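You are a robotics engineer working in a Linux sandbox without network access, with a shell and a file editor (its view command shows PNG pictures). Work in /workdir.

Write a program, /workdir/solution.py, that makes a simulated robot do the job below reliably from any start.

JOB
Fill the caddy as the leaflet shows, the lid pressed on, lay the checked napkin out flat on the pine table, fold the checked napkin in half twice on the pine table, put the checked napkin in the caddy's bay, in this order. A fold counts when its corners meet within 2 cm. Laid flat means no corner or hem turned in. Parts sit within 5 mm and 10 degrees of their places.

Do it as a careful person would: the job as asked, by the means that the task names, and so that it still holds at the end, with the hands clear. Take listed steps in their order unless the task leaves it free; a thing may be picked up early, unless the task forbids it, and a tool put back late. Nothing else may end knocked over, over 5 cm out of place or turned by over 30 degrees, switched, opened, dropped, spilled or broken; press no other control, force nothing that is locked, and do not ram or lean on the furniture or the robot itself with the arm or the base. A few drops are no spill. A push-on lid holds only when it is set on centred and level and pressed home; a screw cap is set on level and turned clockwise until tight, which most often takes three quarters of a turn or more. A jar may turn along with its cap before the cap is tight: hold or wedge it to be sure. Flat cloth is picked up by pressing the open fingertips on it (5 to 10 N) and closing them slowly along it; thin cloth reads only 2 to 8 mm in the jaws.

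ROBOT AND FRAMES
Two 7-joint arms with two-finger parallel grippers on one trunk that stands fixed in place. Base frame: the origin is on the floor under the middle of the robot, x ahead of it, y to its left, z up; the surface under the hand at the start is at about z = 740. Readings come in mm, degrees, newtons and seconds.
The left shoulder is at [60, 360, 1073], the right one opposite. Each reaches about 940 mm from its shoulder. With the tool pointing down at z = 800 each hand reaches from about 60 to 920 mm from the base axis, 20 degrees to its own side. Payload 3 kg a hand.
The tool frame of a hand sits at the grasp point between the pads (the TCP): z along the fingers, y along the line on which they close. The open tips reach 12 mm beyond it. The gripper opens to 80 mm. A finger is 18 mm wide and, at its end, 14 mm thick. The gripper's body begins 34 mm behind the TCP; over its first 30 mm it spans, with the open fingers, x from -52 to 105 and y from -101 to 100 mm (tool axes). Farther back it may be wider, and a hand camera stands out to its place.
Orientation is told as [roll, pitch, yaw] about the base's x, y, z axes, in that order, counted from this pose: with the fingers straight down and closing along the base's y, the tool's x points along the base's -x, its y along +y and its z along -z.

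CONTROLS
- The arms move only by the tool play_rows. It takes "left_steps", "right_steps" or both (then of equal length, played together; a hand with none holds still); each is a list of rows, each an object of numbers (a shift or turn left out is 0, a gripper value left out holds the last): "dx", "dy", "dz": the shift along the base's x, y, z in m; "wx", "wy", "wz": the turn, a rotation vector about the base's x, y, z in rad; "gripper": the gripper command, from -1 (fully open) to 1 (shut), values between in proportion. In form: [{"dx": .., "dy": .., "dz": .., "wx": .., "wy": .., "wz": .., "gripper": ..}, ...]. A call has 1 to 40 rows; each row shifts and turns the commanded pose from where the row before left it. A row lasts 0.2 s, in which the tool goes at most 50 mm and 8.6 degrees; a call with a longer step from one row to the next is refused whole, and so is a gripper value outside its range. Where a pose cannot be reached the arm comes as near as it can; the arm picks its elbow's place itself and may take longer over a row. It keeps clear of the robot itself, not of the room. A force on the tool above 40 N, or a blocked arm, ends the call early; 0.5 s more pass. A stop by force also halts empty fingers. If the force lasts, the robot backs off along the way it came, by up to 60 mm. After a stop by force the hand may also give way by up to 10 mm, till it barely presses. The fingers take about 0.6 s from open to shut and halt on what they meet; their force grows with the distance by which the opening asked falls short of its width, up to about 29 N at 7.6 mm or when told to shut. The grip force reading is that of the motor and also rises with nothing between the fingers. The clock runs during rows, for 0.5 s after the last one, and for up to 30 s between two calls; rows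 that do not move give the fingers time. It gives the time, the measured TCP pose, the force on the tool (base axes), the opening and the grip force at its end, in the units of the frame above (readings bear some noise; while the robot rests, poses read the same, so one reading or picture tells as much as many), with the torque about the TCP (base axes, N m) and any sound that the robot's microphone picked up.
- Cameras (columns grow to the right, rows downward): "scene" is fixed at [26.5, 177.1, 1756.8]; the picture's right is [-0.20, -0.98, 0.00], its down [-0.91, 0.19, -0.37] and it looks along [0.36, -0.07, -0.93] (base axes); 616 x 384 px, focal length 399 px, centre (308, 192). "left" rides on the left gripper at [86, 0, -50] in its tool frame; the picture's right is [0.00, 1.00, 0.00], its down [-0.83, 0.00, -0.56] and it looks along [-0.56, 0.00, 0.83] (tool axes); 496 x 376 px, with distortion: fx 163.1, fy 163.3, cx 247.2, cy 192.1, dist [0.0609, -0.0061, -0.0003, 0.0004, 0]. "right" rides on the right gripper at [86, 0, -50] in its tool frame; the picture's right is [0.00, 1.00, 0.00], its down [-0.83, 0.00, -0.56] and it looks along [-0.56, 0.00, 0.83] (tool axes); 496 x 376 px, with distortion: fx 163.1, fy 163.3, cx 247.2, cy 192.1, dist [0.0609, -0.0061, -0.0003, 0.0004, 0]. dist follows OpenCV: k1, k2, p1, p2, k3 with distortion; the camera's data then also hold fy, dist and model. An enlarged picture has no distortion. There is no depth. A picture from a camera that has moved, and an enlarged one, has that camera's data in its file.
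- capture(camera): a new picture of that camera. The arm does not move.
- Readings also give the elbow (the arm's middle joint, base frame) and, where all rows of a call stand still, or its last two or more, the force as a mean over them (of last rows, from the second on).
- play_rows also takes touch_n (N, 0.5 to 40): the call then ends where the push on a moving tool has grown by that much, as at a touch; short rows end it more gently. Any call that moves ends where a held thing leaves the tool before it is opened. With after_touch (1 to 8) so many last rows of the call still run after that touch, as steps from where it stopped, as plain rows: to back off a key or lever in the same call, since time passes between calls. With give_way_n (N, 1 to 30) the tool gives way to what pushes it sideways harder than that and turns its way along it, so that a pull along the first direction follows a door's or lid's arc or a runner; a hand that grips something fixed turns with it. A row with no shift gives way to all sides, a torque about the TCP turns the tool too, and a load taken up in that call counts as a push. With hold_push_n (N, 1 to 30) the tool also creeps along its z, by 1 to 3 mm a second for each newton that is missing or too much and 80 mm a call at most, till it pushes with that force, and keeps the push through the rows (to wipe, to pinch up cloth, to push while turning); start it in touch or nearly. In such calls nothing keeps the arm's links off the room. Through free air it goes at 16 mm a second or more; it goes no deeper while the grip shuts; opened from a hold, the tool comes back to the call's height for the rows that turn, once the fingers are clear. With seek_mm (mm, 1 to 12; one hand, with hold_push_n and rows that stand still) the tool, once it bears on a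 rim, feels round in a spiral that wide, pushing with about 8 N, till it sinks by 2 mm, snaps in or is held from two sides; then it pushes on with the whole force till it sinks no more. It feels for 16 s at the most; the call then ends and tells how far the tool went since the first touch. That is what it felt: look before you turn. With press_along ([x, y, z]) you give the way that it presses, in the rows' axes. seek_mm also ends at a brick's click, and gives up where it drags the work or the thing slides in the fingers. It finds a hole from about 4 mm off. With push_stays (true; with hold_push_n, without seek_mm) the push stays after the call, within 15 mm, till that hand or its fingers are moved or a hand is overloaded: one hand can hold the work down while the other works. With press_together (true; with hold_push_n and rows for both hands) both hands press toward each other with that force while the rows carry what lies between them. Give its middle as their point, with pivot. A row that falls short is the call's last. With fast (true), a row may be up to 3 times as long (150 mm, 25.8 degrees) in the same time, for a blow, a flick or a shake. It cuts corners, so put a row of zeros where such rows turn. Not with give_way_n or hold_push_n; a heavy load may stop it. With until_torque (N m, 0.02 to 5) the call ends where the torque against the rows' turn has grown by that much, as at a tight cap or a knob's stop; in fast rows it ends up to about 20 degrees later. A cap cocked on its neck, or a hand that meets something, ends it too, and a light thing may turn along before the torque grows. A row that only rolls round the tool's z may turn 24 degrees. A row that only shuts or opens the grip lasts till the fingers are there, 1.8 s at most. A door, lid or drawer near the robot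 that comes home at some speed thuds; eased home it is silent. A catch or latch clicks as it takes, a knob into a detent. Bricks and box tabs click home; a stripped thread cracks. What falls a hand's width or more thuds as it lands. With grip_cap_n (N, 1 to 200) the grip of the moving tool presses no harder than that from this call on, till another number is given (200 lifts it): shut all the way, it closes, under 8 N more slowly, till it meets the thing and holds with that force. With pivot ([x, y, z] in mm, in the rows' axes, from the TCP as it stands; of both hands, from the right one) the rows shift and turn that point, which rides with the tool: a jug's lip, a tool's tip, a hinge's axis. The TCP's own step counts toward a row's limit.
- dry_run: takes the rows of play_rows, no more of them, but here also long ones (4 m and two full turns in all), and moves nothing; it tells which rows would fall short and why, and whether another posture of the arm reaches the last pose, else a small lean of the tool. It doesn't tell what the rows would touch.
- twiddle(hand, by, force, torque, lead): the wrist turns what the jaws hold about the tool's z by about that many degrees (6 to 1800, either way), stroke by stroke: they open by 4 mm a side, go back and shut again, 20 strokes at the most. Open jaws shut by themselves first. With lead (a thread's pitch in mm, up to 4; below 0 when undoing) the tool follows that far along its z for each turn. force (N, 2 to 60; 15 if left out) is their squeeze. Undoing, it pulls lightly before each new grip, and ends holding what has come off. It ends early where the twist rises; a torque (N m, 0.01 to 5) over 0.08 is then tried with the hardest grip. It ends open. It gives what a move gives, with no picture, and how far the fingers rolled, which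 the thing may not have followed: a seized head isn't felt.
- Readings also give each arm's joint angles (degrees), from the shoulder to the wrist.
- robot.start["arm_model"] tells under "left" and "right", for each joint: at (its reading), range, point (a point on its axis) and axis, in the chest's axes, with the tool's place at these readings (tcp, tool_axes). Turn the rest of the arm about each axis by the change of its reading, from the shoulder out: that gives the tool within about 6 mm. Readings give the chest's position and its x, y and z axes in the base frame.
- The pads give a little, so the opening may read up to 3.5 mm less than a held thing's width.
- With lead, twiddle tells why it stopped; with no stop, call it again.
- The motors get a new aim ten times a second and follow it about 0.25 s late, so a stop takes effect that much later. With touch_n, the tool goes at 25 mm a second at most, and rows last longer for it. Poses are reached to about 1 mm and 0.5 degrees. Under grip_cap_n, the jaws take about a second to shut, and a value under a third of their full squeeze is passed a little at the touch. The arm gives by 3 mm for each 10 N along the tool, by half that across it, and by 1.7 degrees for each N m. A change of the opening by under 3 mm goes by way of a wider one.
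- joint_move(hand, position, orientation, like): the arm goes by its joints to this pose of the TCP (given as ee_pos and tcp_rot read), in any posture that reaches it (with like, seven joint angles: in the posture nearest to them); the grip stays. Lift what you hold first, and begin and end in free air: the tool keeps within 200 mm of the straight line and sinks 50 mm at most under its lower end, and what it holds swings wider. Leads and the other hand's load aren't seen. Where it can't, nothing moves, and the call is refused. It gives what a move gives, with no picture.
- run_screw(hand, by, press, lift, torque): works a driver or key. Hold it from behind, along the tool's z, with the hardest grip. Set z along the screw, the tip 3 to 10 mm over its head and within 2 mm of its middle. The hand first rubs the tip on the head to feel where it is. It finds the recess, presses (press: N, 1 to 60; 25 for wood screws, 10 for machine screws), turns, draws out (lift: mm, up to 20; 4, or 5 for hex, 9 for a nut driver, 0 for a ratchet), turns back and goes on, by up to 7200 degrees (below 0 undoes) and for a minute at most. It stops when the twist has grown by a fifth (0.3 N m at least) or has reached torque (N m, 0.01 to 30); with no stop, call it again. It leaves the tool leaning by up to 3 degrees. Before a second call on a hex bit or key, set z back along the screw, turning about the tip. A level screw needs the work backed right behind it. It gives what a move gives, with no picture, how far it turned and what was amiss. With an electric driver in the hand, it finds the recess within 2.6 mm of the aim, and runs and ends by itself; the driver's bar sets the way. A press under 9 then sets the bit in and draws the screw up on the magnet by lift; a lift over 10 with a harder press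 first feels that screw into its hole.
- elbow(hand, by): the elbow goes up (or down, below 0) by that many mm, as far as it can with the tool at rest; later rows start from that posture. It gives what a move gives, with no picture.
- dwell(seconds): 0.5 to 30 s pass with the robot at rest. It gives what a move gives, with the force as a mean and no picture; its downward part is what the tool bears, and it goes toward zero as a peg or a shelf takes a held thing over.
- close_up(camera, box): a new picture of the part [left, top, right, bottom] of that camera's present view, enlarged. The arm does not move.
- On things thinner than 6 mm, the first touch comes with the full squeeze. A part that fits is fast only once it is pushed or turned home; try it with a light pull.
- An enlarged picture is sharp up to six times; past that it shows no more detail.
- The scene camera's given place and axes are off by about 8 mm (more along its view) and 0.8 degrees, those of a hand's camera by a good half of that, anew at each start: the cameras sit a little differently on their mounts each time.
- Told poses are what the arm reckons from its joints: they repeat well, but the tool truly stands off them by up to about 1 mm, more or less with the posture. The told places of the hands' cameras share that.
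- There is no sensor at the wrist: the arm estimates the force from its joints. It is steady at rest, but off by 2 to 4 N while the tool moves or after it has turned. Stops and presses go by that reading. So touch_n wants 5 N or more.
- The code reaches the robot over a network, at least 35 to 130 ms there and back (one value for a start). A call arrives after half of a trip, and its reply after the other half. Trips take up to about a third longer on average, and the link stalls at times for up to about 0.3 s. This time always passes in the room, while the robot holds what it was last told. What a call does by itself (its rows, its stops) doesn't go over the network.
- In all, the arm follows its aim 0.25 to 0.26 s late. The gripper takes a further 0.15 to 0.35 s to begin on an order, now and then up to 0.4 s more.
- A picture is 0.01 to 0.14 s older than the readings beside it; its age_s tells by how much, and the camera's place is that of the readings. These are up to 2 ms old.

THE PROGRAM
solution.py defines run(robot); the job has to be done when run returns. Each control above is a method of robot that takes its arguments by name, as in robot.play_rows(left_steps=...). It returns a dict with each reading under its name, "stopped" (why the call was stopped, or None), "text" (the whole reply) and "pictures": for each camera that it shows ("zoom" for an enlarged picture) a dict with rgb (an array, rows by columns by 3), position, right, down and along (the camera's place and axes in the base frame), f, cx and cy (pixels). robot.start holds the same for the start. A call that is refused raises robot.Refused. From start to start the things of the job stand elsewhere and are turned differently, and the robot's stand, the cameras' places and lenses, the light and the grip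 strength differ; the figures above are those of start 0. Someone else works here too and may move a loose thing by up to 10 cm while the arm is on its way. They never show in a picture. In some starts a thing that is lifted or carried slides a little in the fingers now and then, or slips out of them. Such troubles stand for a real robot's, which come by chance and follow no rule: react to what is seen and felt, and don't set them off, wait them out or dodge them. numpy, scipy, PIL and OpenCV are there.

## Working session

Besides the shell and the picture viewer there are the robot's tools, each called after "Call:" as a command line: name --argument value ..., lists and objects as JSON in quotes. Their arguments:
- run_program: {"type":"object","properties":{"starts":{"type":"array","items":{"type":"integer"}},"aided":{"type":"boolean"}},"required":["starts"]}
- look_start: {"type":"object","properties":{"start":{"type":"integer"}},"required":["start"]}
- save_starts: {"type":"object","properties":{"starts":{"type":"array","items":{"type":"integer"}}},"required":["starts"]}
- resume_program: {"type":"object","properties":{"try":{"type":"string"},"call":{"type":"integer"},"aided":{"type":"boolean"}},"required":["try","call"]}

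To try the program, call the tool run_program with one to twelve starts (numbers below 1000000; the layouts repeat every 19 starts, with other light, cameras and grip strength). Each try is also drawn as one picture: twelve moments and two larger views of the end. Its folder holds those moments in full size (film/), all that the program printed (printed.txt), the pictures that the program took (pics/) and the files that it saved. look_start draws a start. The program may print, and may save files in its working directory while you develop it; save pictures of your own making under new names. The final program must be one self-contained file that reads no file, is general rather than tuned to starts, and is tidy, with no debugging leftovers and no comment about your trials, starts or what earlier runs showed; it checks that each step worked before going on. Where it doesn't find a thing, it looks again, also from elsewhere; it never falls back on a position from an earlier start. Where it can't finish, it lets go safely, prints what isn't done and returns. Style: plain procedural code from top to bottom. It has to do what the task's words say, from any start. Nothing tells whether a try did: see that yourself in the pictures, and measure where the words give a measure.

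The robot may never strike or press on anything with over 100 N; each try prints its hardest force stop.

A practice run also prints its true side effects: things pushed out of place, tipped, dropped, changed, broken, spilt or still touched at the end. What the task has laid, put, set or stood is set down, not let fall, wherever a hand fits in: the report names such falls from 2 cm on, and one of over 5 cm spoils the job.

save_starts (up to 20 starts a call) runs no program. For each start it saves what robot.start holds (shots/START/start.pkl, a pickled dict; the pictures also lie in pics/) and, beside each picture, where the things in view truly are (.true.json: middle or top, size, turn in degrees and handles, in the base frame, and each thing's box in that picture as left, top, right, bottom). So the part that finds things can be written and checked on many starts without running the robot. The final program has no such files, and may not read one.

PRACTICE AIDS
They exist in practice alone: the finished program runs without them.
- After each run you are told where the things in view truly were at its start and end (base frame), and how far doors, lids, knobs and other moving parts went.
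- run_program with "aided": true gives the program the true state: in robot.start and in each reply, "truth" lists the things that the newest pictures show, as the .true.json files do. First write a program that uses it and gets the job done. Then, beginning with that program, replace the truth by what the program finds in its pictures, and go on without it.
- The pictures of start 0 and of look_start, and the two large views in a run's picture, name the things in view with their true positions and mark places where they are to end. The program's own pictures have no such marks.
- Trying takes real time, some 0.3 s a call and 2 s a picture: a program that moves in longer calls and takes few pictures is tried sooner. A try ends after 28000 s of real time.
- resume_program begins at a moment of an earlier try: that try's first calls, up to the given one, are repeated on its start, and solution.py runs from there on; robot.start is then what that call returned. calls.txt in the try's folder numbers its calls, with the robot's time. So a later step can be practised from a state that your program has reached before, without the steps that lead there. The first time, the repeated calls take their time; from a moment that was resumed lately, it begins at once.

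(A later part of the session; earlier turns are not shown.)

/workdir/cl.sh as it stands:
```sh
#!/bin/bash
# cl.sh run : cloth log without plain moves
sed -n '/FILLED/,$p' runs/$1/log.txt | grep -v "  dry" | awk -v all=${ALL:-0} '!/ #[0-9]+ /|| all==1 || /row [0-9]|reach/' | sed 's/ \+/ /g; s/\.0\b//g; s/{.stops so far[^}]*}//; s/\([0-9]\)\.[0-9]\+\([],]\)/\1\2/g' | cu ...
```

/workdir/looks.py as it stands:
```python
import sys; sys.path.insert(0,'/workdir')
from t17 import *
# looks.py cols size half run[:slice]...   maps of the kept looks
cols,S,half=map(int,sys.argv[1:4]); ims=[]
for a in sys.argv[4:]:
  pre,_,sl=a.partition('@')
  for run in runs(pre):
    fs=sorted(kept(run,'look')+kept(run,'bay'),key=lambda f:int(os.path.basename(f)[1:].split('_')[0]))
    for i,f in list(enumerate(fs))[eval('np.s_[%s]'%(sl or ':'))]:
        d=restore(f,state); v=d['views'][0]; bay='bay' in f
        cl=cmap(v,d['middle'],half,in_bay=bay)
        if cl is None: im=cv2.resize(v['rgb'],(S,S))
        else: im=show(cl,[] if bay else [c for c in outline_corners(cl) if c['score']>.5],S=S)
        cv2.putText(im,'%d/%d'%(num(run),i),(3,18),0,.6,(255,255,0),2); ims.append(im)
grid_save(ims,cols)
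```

Call:
run_program --starts '[57,58,59,60,61,63,66,68,69,70,71,72]' --aided true

```text
start 57: the program ran to its end; ended at 137 s after 82 calls; force stops 1, the hardest at 40 N; side effects: none; picture: runs/020_start57/film.png
truly, at the start (base frame, mm): supper caddy middle [495.0, -41.0, 755.0], turned -90.0 degrees; chili shaker middle [261.0, 58.0, 772.0], turned -145.0 degrees; salt shaker middle [364.0, 163.0, 772.0], turned 178.0 degrees; pepper shaker middle [347.0, 3.0, 784.0], turned -169.0 degrees; butter pot middle [286.0, 191.0, 761.0], turned -9.0 degrees; butter pot lid middle [310.0, -243.0, 753.0], turned 76.0 degrees; checked napkin middle [447.0, 365.0, 754.0], its own corners [[478.0, 394.0, 741.0], [528.0, 325.0, 746.0], [481.0, 238.0, 741.0], [339.0, 461.0, 741.0]], 33% lying open; pine table top [645.0, 250.0, 740.0], turned 90.0 degrees; caddy's bay top [495.0, -5.0, 746.0], turned 90.0 degrees; shaker board middle [320.0, -35.0, 746.0], turned -90.0 degrees; caddy leaflet middle [846.0, 238.0, 873.0], turned -90.0 degrees
truly, at the end (base frame, mm): supper caddy middle [495.0, -41.0, 755.0], turned -90.0 degrees; chili shaker middle [261.0, 58.0, 772.0], turned -145.0 degrees; salt shaker middle [338.0, 160.0, 772.0], turned 177.0 degrees; pepper shaker middle [347.0, 3.0, 784.0], turned -169.0 degrees; butter pot middle [302.0, 182.0, 761.0], turned 86.0 degrees; butter pot lid middle [310.0, -243.0, 753.0], turned 76.0 degrees; checked napkin middle [493.0, 351.0, 741.0], its own corners [[645.0, 517.0, 741.0], [654.0, 195.0, 741.0], [335.0, 188.0, 753.0], [330.0, 495.0, 752.0]], 95% lying open; pine table top [645.0, 250.0, 740.0], turned 90.0 degrees; caddy's bay top [495.0, -5.0, 746.0], turned 90.0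 degrees; caddy leaflet middle [846.0, 238.0, 873.0], turned -90.0 degrees

start 58: the program ran to its end; ended at 194 s after 112 calls; force stops 0; side effects: caddy chili on the floor; picture: runs/020_start58/film.png
truly, at the start (base frame, mm): supper caddy middle [545.0, -141.0, 755.0], turned -90.0 degrees; chili shaker middle [321.0, 58.0, 772.0], turned 103.0 degrees; salt shaker middle [382.0, -105.0, 784.0], turned 91.0 degrees; pepper shaker middle [314.0, -112.0, 772.0], turned -141.0 degrees; butter pot middle [313.0, -287.0, 766.0], turned 72.0 degrees; butter pot lid middle [403.0, -339.0, 753.0], turned -16.0 degrees; checked napkin middle [534.0, 210.0, 755.0], its own corners [[571.0, 241.0, 741.0], [617.0, 161.0, 756.0], [542.0, 89.0, 741.0], [450.0, 322.0, 741.0]], 33% lying open; pine table top [695.0, 150.0, 740.0], turned 90.0 degrees; caddy's bay top [545.0, -105.0, 746.0], turned 90.0 degrees; shaker board middle [369.0, -111.0, 746.0], turned -92.0 degrees
truly, at the end (base frame, mm): supper caddy middle [545.0, -141.0, 755.0], turned -90.0 degrees; chili shaker middle [296.0, 73.0, 32.0], turned -170.0 degrees; salt shaker middle [383.0, -106.0, 784.0], turned 91.0 degrees; pepper shaker middle [314.0, -112.0, 772.0], turned -141.0 degrees; butter pot middle [313.0, -287.0, 766.0], turned 71.0 degrees; butter pot lid middle [403.0, -339.0, 753.0], turned -16.0 degrees; checked napkin middle [615.0, 247.0, 742.0], its own corners [[690.0, 406.0, 750.0], [697.0, 89.0, 741.0], [687.0, 91.0, 756.0], [677.0, 414.0, 743.0]], 48% lying open; pine table top [695.0, 150.0, 740.0], turned 90.0 degrees; caddy's bay top [545.0, -105.0, 746.0], turned 90.0 degrees; caddy leaflet middle [917.0, 128.0, 873.0], turned -91.0 degrees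; shaker board middle [370.0, -111.0, 746.0], turned -92.0 degrees

start 59: the program ran to its end; ended at 195 s after 134 calls; force stops 4, the hardest at 53 N; side effects: none; picture: runs/020_start59/film.png
truly, at the start (base frame, mm): supper caddy middle [595.0, -91.0, 755.0], turned -90.0 degrees; chili shaker middle [404.0, 106.0, 772.0], turned -128.0 degrees; salt shaker middle [391.0, -84.0, 784.0], turned -106.0 degrees; pepper shaker middle [396.0, 16.0, 784.0], turned 89.0 degrees; butter pot middle [401.0, -182.0, 773.0], turned -91.0 degrees; butter pot lid middle [376.0, -304.0, 760.0], turned -53.0 degrees; checked napkin middle [495.0, 226.0, 755.0], its own corners [[524.0, 254.0, 740.0], [596.0, 212.0, 752.0], [490.0, 101.0, 741.0], [365.0, 300.0, 742.0]], 38% lying open; pine table top [745.0, 200.0, 740.0], turned 90.0 degrees; caddy's bay top [595.0, -55.0, 746.0], turned 90.0 degrees; shaker board middle [402.0, -122.0, 746.0], turned -91.0 degrees
truly, at the end (base frame, mm): supper caddy middle [595.0, -91.0, 755.0], turned -90.0 degrees; chili shaker middle [383.0, 86.0, 756.0], turned -65.0 degrees; salt shaker middle [391.0, -84.0, 784.0], turned -106.0 degrees; pepper shaker middle [396.0, 16.0, 784.0], turned 89.0 degrees; checked napkin middle [511.0, 388.0, 750.0], its own corners [[456.0, 329.0, 752.0], [385.0, 513.0, 741.0], [516.0, 354.0, 751.0], [618.0, 309.0, 741.0]], 36% lying open; pine table top [745.0, 200.0, 740.0], turned 90.0 degrees; caddy's bay top [595.0, -55.0, 746.0], turned 90.0 degrees; shaker board middle [402.0, -122.0, 746.0], turned -91.0 degrees
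CRASH

start 60: the program ran to its end; ended at 243 s after 148 calls; force stops 2, the hardest at 40 N; side effects: none; picture: runs/020_start60/film.png
truly, at the start (base frame, mm): supper caddy middle [495.0, -141.0, 755.0], turned -90.0 degrees; chili shaker middle [322.0, 65.0, 772.0], turned -96.0 degrees; salt shaker middle [391.0, 62.0, 772.0], turned 69.0 degrees; pepper shaker middle [338.0, -220.0, 784.0], turned -128.0 degrees; butter pot middle [319.0, -25.0, 773.0], turned -136.0 degrees; butter pot lid middle [260.0, -232.0, 760.0], turned 118.0 degrees; checked napkin middle [430.0, 166.0, 754.0], its own corners [[460.0, 203.0, 741.0], [522.0, 127.0, 752.0], [435.0, 25.0, 743.0], [324.0, 224.0, 741.0]], 35% lying open; pine table top [645.0, 150.0, 740.0], turned 90.0 degrees; caddy's bay top [495.0, -105.0, 746.0], turned 90.0 degrees; caddy leaflet middle [890.0, 123.0, 873.0], turned -86.0 degrees; shaker board middle [320.0, -144.0, 746.0], turned -94.0 degrees
truly, at the end (base frame, mm): supper caddy middle [495.0, -141.0, 755.0], turned -90.0 degrees; chili shaker middle [322.0, 65.0, 772.0], turned -96.0 degrees; salt shaker middle [365.0, 47.0, 772.0], turned 85.0 degrees; butter pot middle [319.0, -25.0, 773.0], turned -136.0 degrees; checked napkin middle [432.0, 210.0, 746.0], its own corners [[602.0, 268.0, 742.0], [385.0, 399.0, 755.0], [505.0, 159.0, 755.0], [413.0, 65.0, 741.0]], 53% lying open; pine table top [645.0, 150.0, 740.0], turned 90.0 degrees; caddy's bay top [495.0, -105.0, 746.0], turned 90.0 degrees; shaker board middle [320.0, -144.0, 746.0], turned -94.0 degrees
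CRASH

start 61: the program ran to its end; ended at 169 s after 121 calls; force stops 1, the hardest at 56 N; side effects: none; picture: runs/020_start61/film.png
truly, at the start (base frame, mm): supper caddy middle [544.0, -106.0, 755.0], turned -87.0 degrees; chili shaker middle [367.0, 45.0, 784.0], turned -90.0 degrees; salt shaker middle [376.0, -69.0, 784.0], turned 171.0 degrees; pepper shaker middle [312.0, 57.0, 772.0], turned -54.0 degrees; butter pot middle [427.0, 111.0, 761.0], turned -26.0 degrees; butter pot lid middle [351.0, -190.0, 765.0], turned -166.0 degrees; checked napkin middle [549.0, 302.0, 755.0], its own corners [[588.0, 322.0, 741.0], [623.0, 239.0, 742.0], [554.0, 177.0, 742.0], [468.0, 418.0, 741.0]], 36% lying open; pine table top [695.0, 200.0, 740.0], turned 90.0 degrees; caddy's bay top [542.0, -70.0, 746.0], turned 93.0 degrees; shaker board middle [367.0, -87.0, 746.0], turned -90.0 degrees; caddy leaflet middle [908.0, 187.0, 873.0], turned -87.0 degrees
truly, at the end (base frame, mm): supper caddy middle [544.0, -106.0, 755.0], turned -87.0 degrees; chili shaker middle [367.0, 45.0, 784.0], turned -90.0 degrees; salt shaker middle [376.0, -69.0, 784.0], turned 171.0 degrees; pepper shaker middle [312.0, 57.0, 772.0], turned -54.0 degrees; butter pot middle [386.0, 116.0, 761.0], turned -27.0 degrees; checked napkin middle [533.0, 270.0, 742.0], its own corners [[693.0, 425.0, 741.0], [682.0, 112.0, 741.0], [405.0, 107.0, 757.0], [375.0, 431.0, 741.0]], 92% lying open; pine table top [695.0, 200.0, 740.0], turned 90.0 degrees; caddy's bay top [542.0, -70.0, 746.0], turned 93.0 degrees; shaker board middle [367.0, -87.0, 746.0], turned -90.0 degrees
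CRASH

start 63: the program ran to its end; ended at 226 s after 132 calls; force stops 1, the hardest at 40 N; side effects: none; picture: runs/020_start63/film.png
truly, at the start (base frame, mm): supper caddy middle [547.0, -150.0, 755.0], turned -93.0 degrees; chili shaker middle [305.0, 29.0, 772.0], turned -173.0 degrees; salt shaker middle [362.0, -202.0, 784.0], turned -150.0 degrees; pepper shaker middle [432.0, -343.0, 772.0], turned 155.0 degrees; butter pot middle [365.0, -359.0, 761.0], turned -88.0 degrees; butter pot lid middle [345.0, -131.0, 765.0], turned -79.0 degrees; checked napkin middle [552.0, 226.0, 757.0], its own corners [[584.0, 255.0, 741.0], [640.0, 205.0, 759.0], [558.0, 131.0, 741.0], [460.0, 323.0, 744.0]], 32% lying open; pine table top [695.0, 150.0, 740.0], turned 90.0 degrees; caddy's bay top [549.0, -114.0, 746.0], turned 87.0 degrees; caddy leaflet middle [899.0, 110.0, 873.0], turned -108.0 degrees; shaker board middle [353.0, -150.0, 746.0], turned -92.0 degrees
truly, at the end (base frame, mm): supper caddy middle [604.0, -168.0, 755.0], turned -94.0 degrees; chili shaker middle [305.0, 29.0, 772.0], turned -173.0 degrees; salt shaker middle [362.0, -202.0, 784.0], turned -150.0 degrees; pepper shaker middle [432.0, -343.0, 772.0], turned 155.0 degrees; butter pot middle [365.0, -359.0, 761.0], turned -88.0 degrees; butter pot lid middle [345.0, -131.0, 765.0], turned -79.0 degrees; checked napkin middle [623.0, 226.0, 742.0], its own corners [[686.0, 392.0, 742.0], [693.0, 68.0, 746.0], [717.0, 73.0, 751.0], [702.0, 392.0, 741.0]], 51% lying open; pine table top [695.0, 150.0, 740.0], turned 90.0 degrees; caddy's bay top [606.0, -132.0, 746.0], turned 86.0 degrees; caddy leaflet middle [899.0, 110.0, 873.0], turned -108.0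 degrees

start 66: the program ran to its end; ended at 144 s after 118 calls; force stops 6, the hardest at 40 N; side effects: none; picture: runs/020_start66/film.png
truly, at the start (base frame, mm): supper caddy middle [547.0, -180.0, 755.0], turned -89.0 degrees; chili shaker middle [340.0, -301.0, 784.0], turned -38.0 degrees; salt shaker middle [390.0, 19.0, 772.0], turned 2.0 degrees; pepper shaker middle [315.0, -132.0, 772.0], turned -142.0 degrees; butter pot middle [341.0, -221.0, 773.0], turned 77.0 degrees; butter pot lid middle [420.0, -393.0, 753.0], turned 169.0 degrees; checked napkin middle [467.0, 130.0, 755.0], its own corners [[508.0, 154.0, 741.0], [553.0, 84.0, 753.0], [498.0, 14.0, 741.0], [358.0, 227.0, 741.0]], 35% lying open; pine table top [695.0, 100.0, 740.0], turned 90.0 degrees; caddy's bay top [546.0, -144.0, 746.0], turned 91.0 degrees; shaker board middle [370.0, -185.0, 746.0], turned -90.0 degrees; caddy leaflet middle [865.0, 54.0, 873.0], turned -88.0 degrees
truly, at the end (base frame, mm): supper caddy middle [547.0, -180.0, 755.0], turned -89.0 degrees; salt shaker middle [387.0, 27.0, 772.0], turned 22.0 degrees; butter pot middle [341.0, -221.0, 773.0], turned 77.0 degrees; butter pot lid middle [420.0, -393.0, 753.0], turned 169.0 degrees; checked napkin middle [468.0, 158.0, 755.0], its own corners [[508.0, 154.0, 741.0], [552.0, 86.0, 753.0], [422.0, 5.0, 743.0], [381.0, 313.0, 741.0]], 41% lying open; pine table top [695.0, 100.0, 740.0], turned 90.0 degrees; caddy's bay top [546.0, -144.0, 746.0], turned 91.0 degrees; shaker board middle [370.0, -185.0, 746.0], turned -90.0 degrees
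CRASH

start 68: the program ran to its end; ended at 302 s after 173 calls; force stops 7, the hardest at 52 N; side effects: none; picture: runs/020_start68/film.png
truly, at the start (base frame, mm): supper caddy middle [539.0, -142.0, 755.0], turned -91.0 degrees; chili shaker middle [361.0, -102.0, 784.0], turned 6.0 degrees; salt shaker middle [423.0, 100.0, 772.0], turned 8.0 degrees; pepper shaker middle [346.0, 122.0, 772.0], turned -148.0 degrees; butter pot middle [311.0, -161.0, 766.0], turned 103.0 degrees; butter pot lid middle [350.0, -264.0, 762.0], turned -145.0 degrees; checked napkin middle [519.0, 258.0, 758.0], its own corners [[552.0, 281.0, 741.0], [615.0, 217.0, 769.0], [587.0, 200.0, 747.0], [391.0, 348.0, 746.0]], 28% lying open; pine table top [695.0, 200.0, 740.0], turned 90.0 degrees; caddy's bay top [540.0, -106.0, 746.0], turned 89.0 degrees; shaker board middle [369.0, -99.0, 746.0], turned -89.0 degrees
truly, at the end (base frame, mm): supper caddy middle [539.0, -142.0, 755.0], turned -91.0 degrees; chili shaker middle [361.0, -102.0, 784.0], turned 6.0 degrees; salt shaker middle [355.0, 138.0, 772.0], turned -35.0 degrees; pepper shaker middle [329.0, 117.0, 772.0], turned -150.0 degrees; butter pot middle [311.0, -161.0, 766.0], turned 103.0 degrees; butter pot lid middle [350.0, -264.0, 762.0], turned -145.0 degrees; checked napkin middle [524.0, 238.0, 742.0], its own corners [[651.0, 407.0, 741.0], [662.0, 82.0, 741.0], [374.0, 72.0, 741.0], [358.0, 389.0, 748.0]], 93% lying open; pine table top [695.0, 200.0, 740.0], turned 90.0 degrees; caddy's bay top [540.0, -106.0, 746.0], turned 89.0 degrees; caddy leaflet middle [900.0, 192.0, 873.0], turned -73.0 degrees

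start 69: the program ran to its end; ended at 238 s after 142 calls; force stops 0; side effects: none; picture: runs/020_start69/film.png
truly, at the start (base frame, mm): supper caddy middle [595.0, -41.0, 755.0], turned -89.0 degrees; chili shaker middle [451.0, 182.0, 772.0], turned 135.0 degrees; salt shaker middle [417.0, -239.0, 772.0], turned 16.0 degrees; pepper shaker middle [367.0, 112.0, 772.0], turned -115.0 degrees; butter pot middle [399.0, -27.0, 773.0], turned 13.0 degrees; butter pot lid middle [432.0, -105.0, 765.0], turned 83.0 degrees; checked napkin middle [608.0, 323.0, 755.0], its own corners [[644.0, 354.0, 741.0], [705.0, 295.0, 762.0], [588.0, 259.0, 741.0], [535.0, 434.0, 742.0]], 32% lying open; pine table top [745.0, 250.0, 740.0], turned 90.0 degrees; caddy's bay top [595.0, -5.0, 746.0], turned 91.0 degrees; shaker board middle [424.0, -21.0, 746.0], turned -89.0 degrees
truly, at the end (base frame, mm): supper caddy middle [595.0, -41.0, 755.0], turned -89.0 degrees; chili shaker middle [375.0, 158.0, 772.0], turned 144.0 degrees; salt shaker middle [417.0, -239.0, 772.0], turned 16.0 degrees; pepper shaker middle [367.0, 112.0, 772.0], turned -115.0 degrees; butter pot middle [399.0, -27.0, 773.0], turned 13.0 degrees; butter pot lid middle [432.0, -105.0, 765.0], turned 83.0 degrees; checked napkin middle [470.0, 444.0, 755.0], its own corners [[433.0, 564.0, 767.0], [518.0, 449.0, 749.0], [514.0, 377.0, 745.0], [557.0, 413.0, 778.0]], 21% lying open; pine table top [745.0, 250.0, 740.0], turned 90.0 degrees; caddy's bay top [595.0, -5.0, 746.0], turned 91.0 degrees
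CRASH

start 70: the program ran to its end; ended at 234 s after 142 calls; force stops 5, the hardest at 54 N; side effects: none; picture: runs/020_start70/film.png
truly, at the start (base frame, mm): supper caddy middle [495.0, 9.0, 755.0], turned -90.0 degrees; chili shaker middle [433.0, 187.0, 772.0], turned 98.0 degrees; salt shaker middle [323.0, 85.0, 784.0], turned -177.0 degrees; pepper shaker middle [363.0, 211.0, 772.0], turned 119.0 degrees; butter pot middle [305.0, -19.0, 773.0], turned -62.0 degrees; butter pot lid middle [277.0, -109.0, 765.0], turned 144.0 degrees; checked napkin middle [402.0, 388.0, 757.0], its own corners [[442.0, 426.0, 741.0], [490.0, 354.0, 761.0], [413.0, 295.0, 741.0], [307.0, 490.0, 741.0]], 33% lying open; pine table top [645.0, 300.0, 740.0], turned 90.0 degrees; caddy's bay top [495.0, 45.0, 746.0], turned 90.0 degrees; shaker board middle [314.0, -15.0, 746.0], turned -92.0 degrees
truly, at the end (base frame, mm): supper caddy middle [495.0, 9.0, 755.0], turned -90.0 degrees; chili shaker middle [433.0, 187.0, 772.0], turned 98.0 degrees; salt shaker middle [323.0, 85.0, 784.0], turned -177.0 degrees; pepper shaker middle [320.0, 237.0, 772.0], turned 138.0 degrees; checked napkin middle [449.0, 375.0, 742.0], its own corners [[622.0, 523.0, 741.0], [581.0, 213.0, 741.0], [288.0, 237.0, 747.0], [305.0, 544.0, 745.0]], 92% lying open; pine table top [645.0, 300.0, 740.0], turned 90.0 degrees; caddy's bay top [495.0, 45.0, 746.0], turned 90.0 degrees; shaker board middle [314.0, -15.0, 746.0], turned -92.0 degrees
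CRASH

start 71: the program ran to its end; ended at 177 s after 117 calls; force stops 0; side effects: none; picture: runs/020_start71/film.png
truly, at the start (base frame, mm): supper caddy middle [595.0, -91.0, 755.0], turned -92.0 degrees; chili shaker middle [389.0, -236.0, 784.0], turned 14.0 degrees; salt shaker middle [413.0, 112.0, 772.0], turned 170.0 degrees; pepper shaker middle [367.0, -296.0, 772.0], turned -76.0 degrees; butter pot middle [407.0, -152.0, 773.0], turned -169.0 degrees; butter pot lid middle [469.0, -301.0, 753.0], turned -154.0 degrees; checked napkin middle [542.0, 312.0, 759.0], its own corners [[576.0, 342.0, 741.0], [618.0, 285.0, 780.0], [543.0, 241.0, 741.0], [453.0, 407.0, 741.0]], 22% lying open; pine table top [745.0, 200.0, 740.0], turned 90.0 degrees; caddy's bay top [596.0, -55.0, 746.0], turned 88.0 degrees; shaker board middle [420.0, -85.0, 746.0], turned -90.0 degrees
truly, at the end (base frame, mm): supper caddy middle [595.0, -91.0, 755.0], turned -92.0 degrees; chili shaker middle [389.0, -236.0, 784.0], turned 14.0 degrees; salt shaker middle [357.0, 97.0, 772.0], turned -167.0 degrees; pepper shaker middle [367.0, -296.0, 772.0], turned -76.0 degrees; butter pot middle [407.0, -152.0, 773.0], turned -169.0 degrees; butter pot lid middle [469.0, -301.0, 753.0], turned -154.0 degrees; checked napkin middle [440.0, 269.0, 745.0], its own corners [[595.0, 202.0, 741.0], [370.0, 65.0, 750.0], [529.0, 317.0, 741.0], [449.0, 481.0, 742.0]], 56% lying open; pine table top [745.0, 200.0, 740.0], turned 90.0 degrees; caddy's bay top [596.0, -55.0, 746.0], turned 88.0 degrees; shaker board middle [420.0, -85.0, 746.0], turned -90.0 degrees; caddy leaflet middle [954.0, 149.0, 873.0], turned -101.0 degrees
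CRASH

start 72: the program ran to its end; ended at 198 s after 121 calls; force stops 0; side effects: none; picture: runs/020_start72/film.png
truly, at the start (base frame, mm): supper caddy middle [595.0, -71.0, 755.0], turned 178.0 degrees; chili shaker middle [335.0, -74.0, 784.0], turned 99.0 degrees; salt shaker middle [389.0, -326.0, 772.0], turned -140.0 degrees; pepper shaker middle [323.0, -349.0, 772.0], turned -43.0 degrees; butter pot middle [373.0, 68.0, 761.0], turned 71.0 degrees; butter pot lid middle [525.0, -266.0, 753.0], turned -44.0 degrees; checked napkin middle [488.0, 237.0, 755.0], its own corners [[529.0, 264.0, 741.0], [577.0, 213.0, 757.0], [498.0, 108.0, 741.0], [393.0, 334.0, 741.0]], 34% lying open; pine table top [695.0, 150.0, 740.0], turned 90.0 degrees; caddy's bay top [631.0, -72.0, 746.0], turned -2.0 degrees; shaker board middle [370.0, -135.0, 746.0], turned -90.0 degrees
truly, at the end (base frame, mm): supper caddy middle [595.0, -71.0, 755.0], turned 178.0 degrees; chili shaker middle [335.0, -74.0, 784.0], turned 99.0 degrees; salt shaker middle [389.0, -326.0, 772.0], turned -140.0 degrees; pepper shaker middle [323.0, -349.0, 772.0], turned -43.0 degrees; butter pot middle [373.0, 68.0, 761.0], turned 71.0 degrees; butter pot lid middle [525.0, -266.0, 753.0], turned -44.0 degrees; checked napkin middle [466.0, 397.0, 747.0], its own corners [[577.0, 361.0, 741.0], [421.0, 523.0, 749.0], [605.0, 410.0, 746.0], [531.0, 231.0, 741.0]], 41% lying open; pine table top [695.0, 150.0, 740.0], turned 90.0 degrees; caddy's bay top [631.0, -72.0, 746.0], turned -2.0 degrees
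CRASH
```

```bash
cd /workdir; for s in 57 58 63 68; do echo == $s; W=175 ./cl.sh 020_start$s | grep -v "still\|hover\|elbow\|corners \|drag" | sed 's/{.*//' | tail -22; done; grep -h -A1 "elbow left\|elbow right" runs/020_start5[78]/log.txt | sed 's/ \+/ /g; s/\.0\b//g' | cut -c1-200 | head -12
```

```text
== 57
 26.1 FILLED 0 
 26.1 work [335,175] [361,175]
 31 TRUE look [[478,394,741],[528,325,746],[481,238,741],[339,461,741]] 0.33 787
 31 QUAD flat [[305,328],[333,444],[575,451],[475,240]] [120,242,233,191] [29,0,46,3] 45.77 0.35
 31 pair 1 False [337,465] [480,240]
 55.6 pinch [2, 1]
 63.5 #41 L[565,486,1094][18,-17,-47] F[0,-2,1] g1.8 j4,-16,-18 R[565,185,1096][-18,-17,47] F[0,3,-1] g1.8 j44,26,8 row 13 (right hand): force changed by as much as was asked 
 63.5 half 148.8 True
 80.7 TRUE look [[645,517,741],[654,195,741],[336,189,755],[334,494,754]] 0.95 755
 80.7 QUAD flat [[334,189],[334,502],[651,525],[652,200]] [313,317,325,319] [2,1,9,0] 8.86 0.98
 80.7 FLAT
 102.7 #60 R[339,199,859][0,0,92] F[-0,0,0] g19.5 j46,31,18 
 103.5 #61 
 103.5 joint move right [400,-540,1050]
 113.4 #65 
 113.4 not whole [494,353]
 114.7 TRUE look [[645,517,741],[654,195,741],[335,188,753],[330,495,752]] 0.95 753
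 114.7 QUAD fold1 [[335,188],[332,502],[651,525],[652,200]] [314,319,325,317] [2,1,9,0] 8.78 0.99
 124.6 #74 L[339,493,795][0,-0,-86] F[2,2,2] g33.8 j17,7,-32 R[342,199,792][0,0,91] F[2,-0,-0] g35.1 j35,42,28 row 3 (right hand): force passed its limit at 40 N (the readings
 134.8 not whole [494,353]
 136.9 TRUE look [[645,517,741],[654,195,741],[335,188,753],[330,495,752]] 0.95 753
 136.9 QUAD fold1 [[335,188],[333,502],[651,525],[653,200]] [314,319,325,317] [2,1,9,1] 8.73 0.99
== 58
 28 FILLED 1 
 28 work [362,73] [330,73]
 32.2 TRUE look [[571,241,741],[617,161,756],[542,89,741],[450,322,741]] 0.33 790
 32.2 QUAD flat [[379,177],[441,307],[669,265],[549,88]] [144,232,214,192] [28,0,39,7] 39.28 0.34
 32.2 pair 1 False [448,324] [542,90]
 57.4 pinch [1, 2]
 64.4 #41 L[592,387,1094][18,-17,-47] F[0,-3,0] g1.8 j32,-16,-35 R[592,81,1095][-18,-17,48] F[-0,3,0] g1.8 j28,15,15 row 15 (left hand): force changed by as much as was asked 
 64.4 half 151.85 True
 85.4 TRUE look [[666,405,749],[676,86,741],[367,72,743],[357,388,755]] 0.95 755
 85.4 QUAD flat [[371,66],[352,393],[671,410],[675,91]] [328,319,319,305] [3,1,3,2] 3.69 0.99
 85.4 FLAT
 108 pinch [1, 2]
 125.1 #73 
 125.1 TRUE look [[667,405,748],[681,87,741],[672,91,756],[662,407,746]] 0.49 756
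 125.1 QUAD fold1 [[524,75],[507,404],[669,408],[680,90]] [330,163,318,157] [5,1,2,2] 4.92 0.5
 149.4 pinch [2, 2]
 159.8 TRUE look [[673,408,749],[688,88,741],[680,91,756],[664,413,744]] 0.49 756
 159.8 QUAD turned [[531,79],[519,404],[677,417],[689,91]] [326,158,326,159] [6,1,3,1] 5.6 0.5
 178.4 #103 L[543,382,753][-0,-0,92] F[-8,-7,5] g3.8 j29,32,-25 R[552,102,754][0,-0,92] F[-0,-0,2] g11.4 j37,48,6 row 2 (left hand): the held thing left the tool 
 182.4 pinch [2, 2]
 193.7 TRUE look [[690,406,750],[697,89,741],[687,91,756],[677,414,743]] 0.48 756
 193.7 QUAD turned [[535,82],[535,407],[694,418],[697,91]] [325,159,327,163] [8,2,6,1] 7.74 0.51
== 63
 78.6 QUAD flat [[352,71],[363,370],[676,350],[627,24]] [299,314,329,280] [6,1,6,4] 13.81 0.9
 78.6 pair 1 True [675,345] [630,26]
 97.2 pinch [1, 1]
 102.6 #62 L[592,378,1095][25,0,-89] F[0,-2,1] g1.7 j20,-15,-22 R[592,69,1096][-25,-0,90] F[0,3,-0] g1.4 j21,14,21 row 8 (left hand): force changed by as much as was asked 
 102.6 half 153.3 True
 118.9 TRUE look [[370,385,741],[374,68,749],[693,61,749],[696,381,741]] 0.98 751
 118.9 QUAD flat [[369,60],[373,384],[695,376],[694,57]] [325,323,319,324] [5,2,1,0] 5.29 1.02
 118.9 FLAT
 129.1 #76 
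 133.4 #81 L[378,374,753][1,0,-91] F[1,-0,7] g31.6 j14,20,-1 R[377,71,753][-1,-0,89] F[-0,-0,-0] g25.8 j32,34,17 row 2 (left hand): force passed its limit at 40 N (the reading
 141 pinch [1, 1]
 157.3 #92 
 157.3 TRUE look [[690,381,742],[685,63,753],[694,64,750],[692,384,741]] 0.5 753
 157.3 QUAD fold1 [[533,55],[527,385],[689,381],[693,55]] [330,161,326,161] [3,4,0,4] 4.23 0.52
 179.6 #104 L[551,363,754][-2,-0,91] F[2,-0,0] g8.1 j28,32,-22 R[554,78,754][-2,0,90] F[-1,-0,1] g8.1 j30,47,11 row 2 (left hand): the held thing left the tool 
 183.5 pinch [1, 2]
 193.4 TRUE look [[689,388,742],[690,64,749],[709,70,750],[699,387,741]] 0.5 754
 193.4 QUAD turned [[548,57],[533,385],[695,388],[707,60]] [327,162,328,158] [2,8,3,7] 7.6 0.51
 211.1 #123 L[556,364,754][-2,-0,92] F[2,-1,-2] g8.1 j25,32,-20 R[570,81,756][-2,0,92] F[0,-0,0] g4.6 j29,48,12 row 2 (right hand): the held thing left the tool 
 215.4 pinch [2, 2]
 225.2 TRUE look [[686,392,742],[693,68,746],[717,73,751],[702,392,741]] 0.51 758
 225.2 QUAD turned [[551,58],[541,389],[701,391],[716,65]] [331,160,326,166] [2,3,1,5] 6.2 0.52
== 68
 172.2 QUAD flat [[368,77],[360,401],[677,401],[693,85]] [324,317,317,325] [1,6,3,7] 11.19 1.01
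 172.2 pair 1 True [681,409] [693,91]
 202.2 pinch [1, 1]
 207.7 #118 L[592,387,1095][24,0,-89] F[-0,-0,-3] g1.8 j27,-15,-30 R[590,82,1096][-25,0,89] F[-1,2,1] g1.6 j11,18,35 row 8 (right hand): force changed by as much as was asked 
 207.7 half 151.05 True
 221.1 #123 
 223.9 TRUE look [[669,394,741],[666,71,741],[372,68,741],[369,392,742]] 0.94 749
 223.9 QUAD flat [[372,65],[372,391],[683,392],[680,71]] [325,311,321,309] [3,0,1,1] 5.93 0.98
 223.9 FLAT
 235.1 #133 R[377,76,819][-1,0,91] F[-1,0,-0] g80 j28,25,23 
 240.5 #138 L[375,380,753][1,0,-89] F[0,1,0] g29.4 j25,20,-11 R[381,79,758][-2,-2,91] F[-1,0,-0] g25.6 j32,34,18 row 2 (left hand): force passed its limit at 40 N (the reading
 248.7 pinch [1, 0]
 258.8 not whole [523,233]
 260.1 TRUE look [[662,401,741],[664,75,741],[370,70,741],[365,390,747]] 0.95 749
 260.1 QUAD fold1 [[370,67],[368,391],[675,400],[679,73]] [324,307,326,309] [3,1,1,1] 6.68 0.98
 274.6 #158 L[375,381,753][1,0,-88] F[-0,-0,2] g29.4 j13,20,-1 R[379,81,757][-1,-2,91] F[-0,-0,-1] g25.3 j28,35,21 row 2 (left hand): force passed its limit at 40 N (the readi
 276.2 #159 L[374,381,753][1,0,-88] F[-0,-0,4] g25.8 j13,20,0 row 2 (left hand): force passed its limit at 40 N (the readings are from after the stop) 
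 278.5 #161 L[376,381,753][1,0,-87] F[-1,1,3] g15.7 j14,20,-1 R[384,83,757][-1,-3,91] F[-0,-1,-1] g17.3 j27,36,21 row 2 (left hand): force passed its limit at 52 N (the readin
 289.1 pinch [1, 0]
 299.4 not whole [520,236]
 301.5 TRUE look [[651,407,741],[662,82,741],[374,72,741],[358,389,748]] 0.93 750
 301.5 QUAD fold1 [[373,67],[364,392],[666,407],[677,80]] [325,302,327,305] [5,0,1,0] 5.23 0.97
 110.7 elbow left [69,64,-96,102,54,102,-35] [237, 128.9, 1220.9]
 113.4 #65 {'left hand out of reach, approached as far as the arm can': 'row 1'}
 113.4 elbow left [22,12,-21,107,4,78,-1] [201, 334.9, 1367]
 113.4 not whole [494.58,353.45]
--
 123.5 elbow left [66,36,-69,96,33,87,-10] [215.9, 196.9, 1308.9]
 125.1 #73 {'left hand out of reach, approached as far as the arm can': 'row 1'}
 125.1 elbow left [42,21,-36,97,14,81,2] [223, 276.9, 1344]
 125.1 TRUE look [[667,405,748],[681,87,741],[672,91,756],[662,407,746]] 0.49 756
```

```bash
cd /workdir; sh() { awk -v a=$2 -v b=$3 '$1+0>=a && $1+0<=b' runs/$1/log.txt | sed 's/{.*//; s/ \+/ /g; s/ j[-0-9,]*//g; s/(the readings.*//' | cut -c1-190; }; sh 020_start58 96 108.5; echo; sh 020_start58 135 150; echo; sh 020_start63 169 184; sh 020_start57 100 104
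```

```text
 97.7 #61 L[357.6,383.2,762.2][0.1,0.3,-86.9] F[-1.5,0.2,0.0] g33.6 R[376.5,76.3,761.8][0.0,0.0,94.6] F[-2.1,0.5,-0.5] g33.8 
 99.3 #62 L[357.7,382.6,753.3][0.2,0.3,-86.8] F[-0.5,1.4,10.8] g33.6 R[376.0,77.2,753.4][-0.3,-0.2,94.6] F[1.1,-1.5,5.7] g34.0 
 101.3 #63 L[361.9,382.8,753.4][0.4,0.2,-86.9] F[-1.4,1.0,7.3] g25.2 R[380.2,78.2,753.4][-0.6,-0.3,94.8] F[-1.1,0.5,6.6] g25.6 
 103.6 #64 L[366.1,383.1,753.5][0.1,0.1,-86.8] F[-0.6,0.2,8.1] g17.4 R[384.9,78.5,753.3][-0.4,0.1,94.4] F[0.9,-0.5,6.0] g15.4 
 105.5 #65 L[370.2,383.8,753.4][0.3,0.1,-86.8] F[-2.0,0.6,8.2] g7.0 R[388.1,79.0,753.5][-0.3,0.0,94.8] F[-0.4,0.1,4.5] g8.0 
 106.9 #66 L[374.3,383.8,753.5][0.0,0.0,-86.8] F[-2.3,-2.0,15.5] g1.6 R[392.5,79.4,753.4][-0.1,-0.2,94.9] F[-1.0,-0.1,6.8] g2.0 
 108.0 #67 L[373.9,383.8,769.3][-0.2,0.0,-86.8] F[-1.2,-0.1,-0.5] g1.6 R[392.6,78.6,767.7][0.2,0.0,94.9] F[-0.3,0.2,-0.6] g2.0 
 108.0 pinch [1.6, 2.0]

 135.2 #80 L[515.1,382.9,761.9][-0.2,0.0,93.0] F[-7.0,-7.5,4.2] g37.6 R[530.9,96.9,761.8][0.3,0.2,93.2] F[0.1,0.1,1.4] g38.2 
 136.6 #81 L[515.7,382.7,753.6][-0.2,0.0,93.1] F[-8.8,-7.3,11.3] g37.2 R[530.5,97.1,753.8][0.0,0.2,93.1] F[0.9,0.1,6.1] g38.0 
 137.9 #82 L[520.1,382.6,753.6][-0.3,0.0,93.2] F[-7.1,-5.8,8.4] g30.4 R[534.4,97.5,753.9][-0.4,0.1,93.1] F[0.6,0.4,5.4] g30.4 
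 139.1 #83 L[523.1,382.8,753.8][-0.2,-0.1,93.1] F[-6.5,-6.6,9.0] g22.4 R[537.8,97.8,753.7][-0.2,0.1,93.2] F[-1.1,-0.1,5.1] g23.2 
 144.9 #84 L[527.5,383.0,753.7][-0.2,-0.3,93.4] F[-6.0,-4.3,9.1] g15.2 R[541.8,98.3,753.9][0.0,0.0,93.2] F[-0.3,0.3,5.1] g15.6 
 146.8 #85 L[530.8,383.0,754.0][0.0,-0.3,93.4] F[-9.2,-6.2,9.1] g6.2 R[544.7,98.9,754.0][-0.1,0.4,92.9] F[-1.5,-0.2,5.6] g8.0 
 148.4 #86 L[534.0,383.0,753.4][-0.2,-0.3,93.0] F[-9.3,-7.9,8.5] g2.0 R[548.7,98.8,753.9][-0.3,0.3,92.9] F[-0.4,0.1,4.9] g2.2 
 149.4 #87 L[534.0,383.2,768.5][0.0,-0.3,92.9] F[-6.3,-7.0,0.9] g2.0 R[549.0,97.7,767.6][-0.1,0.4,92.9] F[-0.3,0.4,-1.0] g2.0 
 149.4 pinch [2.0, 2.0]

 169.4 #101 L[538.6,362.3,753.4][-2.1,-0.3,91.0] F[0.8,-0.2,1.6] g30.4 R[543.8,77.9,753.9][-2.3,0.0,90.9] F[-1.5,-1.8,4.5] g30.7 
 175.4 #102 L[542.6,362.9,753.7][-2.3,-0.4,91.0] F[0.8,0.8,3.8] g22.6 R[547.9,78.3,753.9][-2.4,0.0,91.0] F[-1.5,0.1,3.9] g23.2 
 178.0 #103 L[547.4,362.6,753.9][-2.4,-0.1,91.0] F[1.8,-0.2,2.2] g15.4 R[551.3,78.3,754.0][-2.3,0.4,91.0] F[-2.3,-0.3,4.6] g17.7 
 179.6 #104 L[551.1,363.6,754.3][-2.4,-0.6,91.1] F[2.1,-0.1,0.0] g8.1 R[554.9,78.4,754.5][-2.2,0.0,90.9] F[-1.0,-0.2,1.0] g8.1 row 2 (left hand): the held thing left the tool 
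 181.2 #105 L[551.4,363.3,754.0][-2.6,-0.6,91.2] F[1.4,0.2,3.5] g6.7 
 182.5 #106 L[555.0,363.5,754.0][-2.7,-0.6,91.2] F[0.7,-0.6,5.9] g1.7 R[558.7,79.4,754.2][-2.7,-0.1,91.0] F[-0.6,0.7,3.8] g2.0 
 183.5 #107 L[555.2,363.6,768.4][-2.6,-0.6,91.2] F[2.2,-0.6,-3.5] g1.7 R[558.7,78.2,768.2][-2.5,0.0,90.9] F[-0.4,0.7,-1.9] g2.0 
 183.5 pinch [1.7, 2.0]
 101.9 #59 L[338.9,490.0,849.8][0.0,0.0,-85.7] F[1.8,2.8,3.4] g20.3 R[340.2,199.5,849.1][0.1,0.2,92.0] F[0.8,0.4,-2.2] g19.5 
 102.7 #60 R[339.8,199.9,859.2][0.1,0.1,92.0] F[-0.6,0.3,0.3] g19.5 
 103.5 #61 
 103.5oint move right [400.0,-540.0,1050.0]
```

```bash
cd /workdir; python3 looks.py 7 225 250 020_start57@0:2 020_start58@1:3 020_start59@0:6 020_start60@0:6 020_start61@1:3 020_start63@1:4 020_start68@1:5 020_start69@1:6 020_start70@1:5 020_start71@1:4 020_start72@1:6
```

```text
(no output)
```

View /workdir/v/a.png

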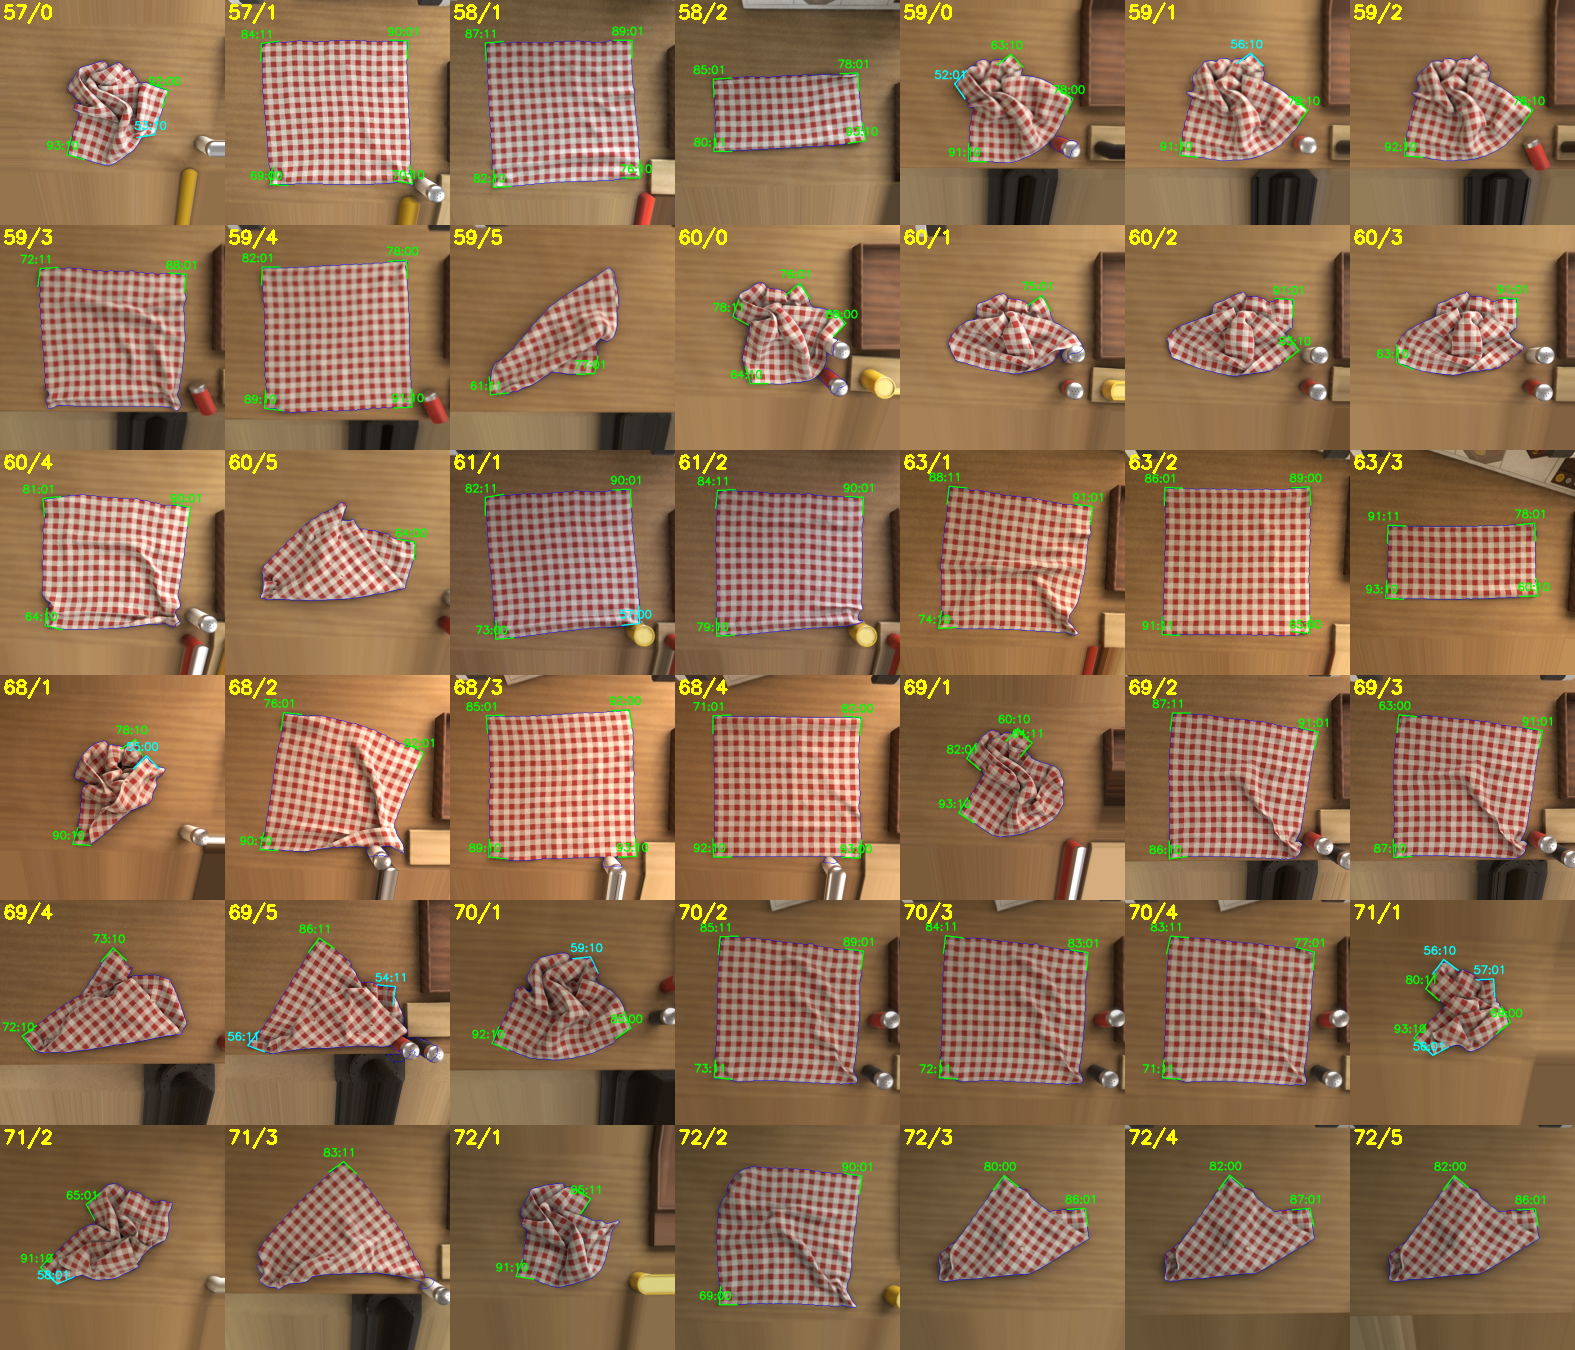

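```bash
cd /workdir; for s in 59 69 70 72 71; do echo == $s; W=165 ./cl.sh 020_start$s | grep -v "hover\|elbow\|TRUE\|half\|force changed\|not whole\|^ *[0-9.]* #[0-9]* *$" | sed 's/{.*//; s/(the reading.*//' | sed -n "$( [ $s = 59 ] && echo '18,28p' || ([ $s = 69 ] && echo '9,22p') || ([ $s = 70 ] && echo '11,30p') || ([ $s = 72 ] && echo '3,24p') || echo '3,16p')"; done; grep -h "#61 " runs/020_start57/log.txt | cut -c1-400;  grep -h "fall short\|reach" runs/020_start*/log.txt | grep -v "as far as the arm can" | sed 's/.*{//' | cut -c1-150 | sort | uniq -c | sort -rn | head
```

```text
== 59
 65.1 still left [0,0,1]
 70.8 #56 
 70.8 still right [2,4,6]
 78.8 #62 L[383,358,753][-0,-0,-48] F[0,0,-1] g21.1 j18,19,-3 R[461,117,754][-0,-0,75] F[0,0,-0] g21.4 j40,42,9 row 2 (left hand): force passed its limit at 40 N (th
 86.1 pinch [1, 2]
 109.5 #75 
 109.5 corners 653,113>130:93/01 666,435>-137:85/11 355,422>-41:55/00 362,128>51:44/00
 109.5 QUAD flat [[359,125],[361,423],[669,442],[652,112]] [299,309,330,294] [1,2,10,3] 9.66 0.92
 109.5 pair 1 True [666,435] [653,113]
 118.6 still left [1,2,5]
 118.6 still right [1,2,3]
== 69
 42.5 pair 0 False [526,428] [568,202]
 47.2 still left [0,1,1]
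 52.1 still right [4,5,8]
 67.4 pinch [2, 2]
 89.5 corners 634,138>122:94/01 676,461>-138:93/11 352,468>-41:91/10
 89.5 QUAD flat [[352,187],[360,469],[682,467],[638,141]] [282,322,330,290] [3,2,12,3] 11.58 0.91
 89.5 pair 1 True [676,461] [634,138]
 98.9 still left [1,1,2]
 98.9 still right [2,2,2]
 115.3 pinch [1, 0]
 125.8 corners 636,139>125:94/01 353,469>-42:89/10 670,459>-137:58/00
 125.8 QUAD flat [[352,186],[360,470],[678,467],[639,141]] [285,318,328,290] [5,1,11,3] 10.87 0.9
 125.8 pair 0 False [353,469] [369,181]
 142.8 pinch [2]
== 70
 44.9 QUAD flat [[263,346],[291,586],[541,451],[385,263]] [241,285,244,148] [23,22,39,18] 38.64 0.47
 44.9 pair 1 False [306,574] [340,266]
 49.6 still left [0,1,1]
 54.7 still right [5,12,13]
 70 pinch [2, 2]
 84.1 #56 L[319,530,754][0,0,-45] F[-0,0,-0] g1.8 j107,-21,-158 R[323,238,766][-0,0,45] F[-0,0,1] g2.3 j41,49,27 row 5 (right hand): force passed its limit at 42 N (
 95.9 #61 L[318,529,814][0,0,-44] F[-0,-0,-0] g39.8 j75,0,-109 R[324,238,834][-0,0,45] F[1,0,1] g40.3 j38,41,30 
 104.1 corners 587,211>127:93/01 619,529>-137:92/11 305,542>-48:74/11 294,225>54:44/00
 104.1 QUAD flat [[291,232],[303,542],[625,531],[586,214]] [311,322,319,295] [1,0,9,0] 9.29 0.95
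 104.1 pair 1 True [619,529] [587,211]
 113.7 still left [1,2,3]
 113.7 still right [1,1,2]
 134.8 pinch [0, 0]
 146.5 corners 621,530>-142:91/11 583,213>128:91/01 305,543>-48:76/11 295,224>55:43/00
 146.5 QUAD flat [[291,231],[303,542],[624,532],[586,213]] [310,321,321,296] [1,0,7,5] 6.91 0.95
 146.5 pair 1 True [621,530] [583,213]
 156 still left [1,2,3]
 156 still right [1,1,2]
 171.1 pinch [0, 2]
 181.9 corners 621,526>-142:88/11 585,205>125:71/01 306,543>-49:76/11 287,227>34:42/10
== 72
 30.8 corners 391,335>-60:93/10 558,173>102:92/11 499,107>114:81/00 527,332>-89:69/11
 30.8 QUAD flat [[350,168],[388,321],[654,304],[476,118]] [158,267,257,135] [14,1,73,0] 72.8 0.35
 30.8 pair 1 False [391,335] [499,107]
 35.8 still left [0,1,1]
 41.6 #28 
 41.6 still right [2,3,3]
 58.6 pinch [0, 2]
 68.4 corners 385,340>-61:93/10 558,175>101:91/11
 68.4 QUAD flat [[346,174],[386,326],[652,311],[490,124]] [158,266,247,152] [33,2,69,2] 69.28 0.35
 68.4 pair 0 False [385,340] [491,125]
 72.3 still left [1,1,1]
 76.9 still right [2,2,3]
 94.5 pinch [2, 2]
 136.8 corners 640,137>126:94/01 354,454>-47:74/00 351,166>49:44/00
 136.8 QUAD flat [[353,175],[357,461],[667,455],[642,139]] [286,310,317,292] [1,4,43,3] 42.56 0.86
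 136.8 pair 0 False [354,454] [353,159]
 155.7 pinch [2]
 169.2 corners 532,230>142:89/01 605,410>-172:85/00 463,221>60:51/10
 169.2 QUAD flat [[416,137],[363,591],[576,430],[576,349]] [458,267,81,266] [98,38,1,8] 97.54 0.44
 169.2 pair 0 False [376,551] [431,281]
 173.3 still left 0
 180.7 corners 533,230>141:90/01 605,409>-173:85/00 465,220>62:52/10
== 71
 30.9 corners 453,410>-69:91/10 431,361>9:63/01 651,345>178:41/00 575,397>-71:43/10 540,227>76:36/00
 30.9 QUAD flat [[476,256],[435,393],[657,384],[604,237]] [143,222,157,130] [9,10,27,17] 27.29 0.23
 30.9 pair 0 False [453,410] [578,244]
 30.9 drag right [576,256] [546,224]
 41.3 corners 464,401>-86:93/10 573,375>-80:83/11 500,188>80:66/00 595,225>138:57/01 638,335>-172:58/10
 41.3 QUAD flat [[442,219],[436,386],[640,350],[573,200]] [167,207,165,132] [22,11,13,23] 24.45 0.25
 41.3 pair 0 False [464,401] [508,199]
 41.3 drag left [465,389] [446,484]
 53.4 corners 447,496>-88:93/10 588,395>-104:64/01 410,459>-11:60/01 592,204>122:56/11 641,332>174:43/00
 53.4 QUAD flat [[421,324],[423,502],[636,342],[569,167]] [178,266,188,217] [5,21,3,41] 41.24 0.35
 53.4 pair 1 False [410,459] [592,204]
 57.5 still left [3,4,5]
 62.4 still right [5,9,12]
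 81.5 pinch [2, 1]
 103.5    #61   {'right hand out of reach, approached as far as the arm can': 'row 1 (row 1: the arm would meet the other arm; short by 35.0 mm and 0.0 degrees)'}
```

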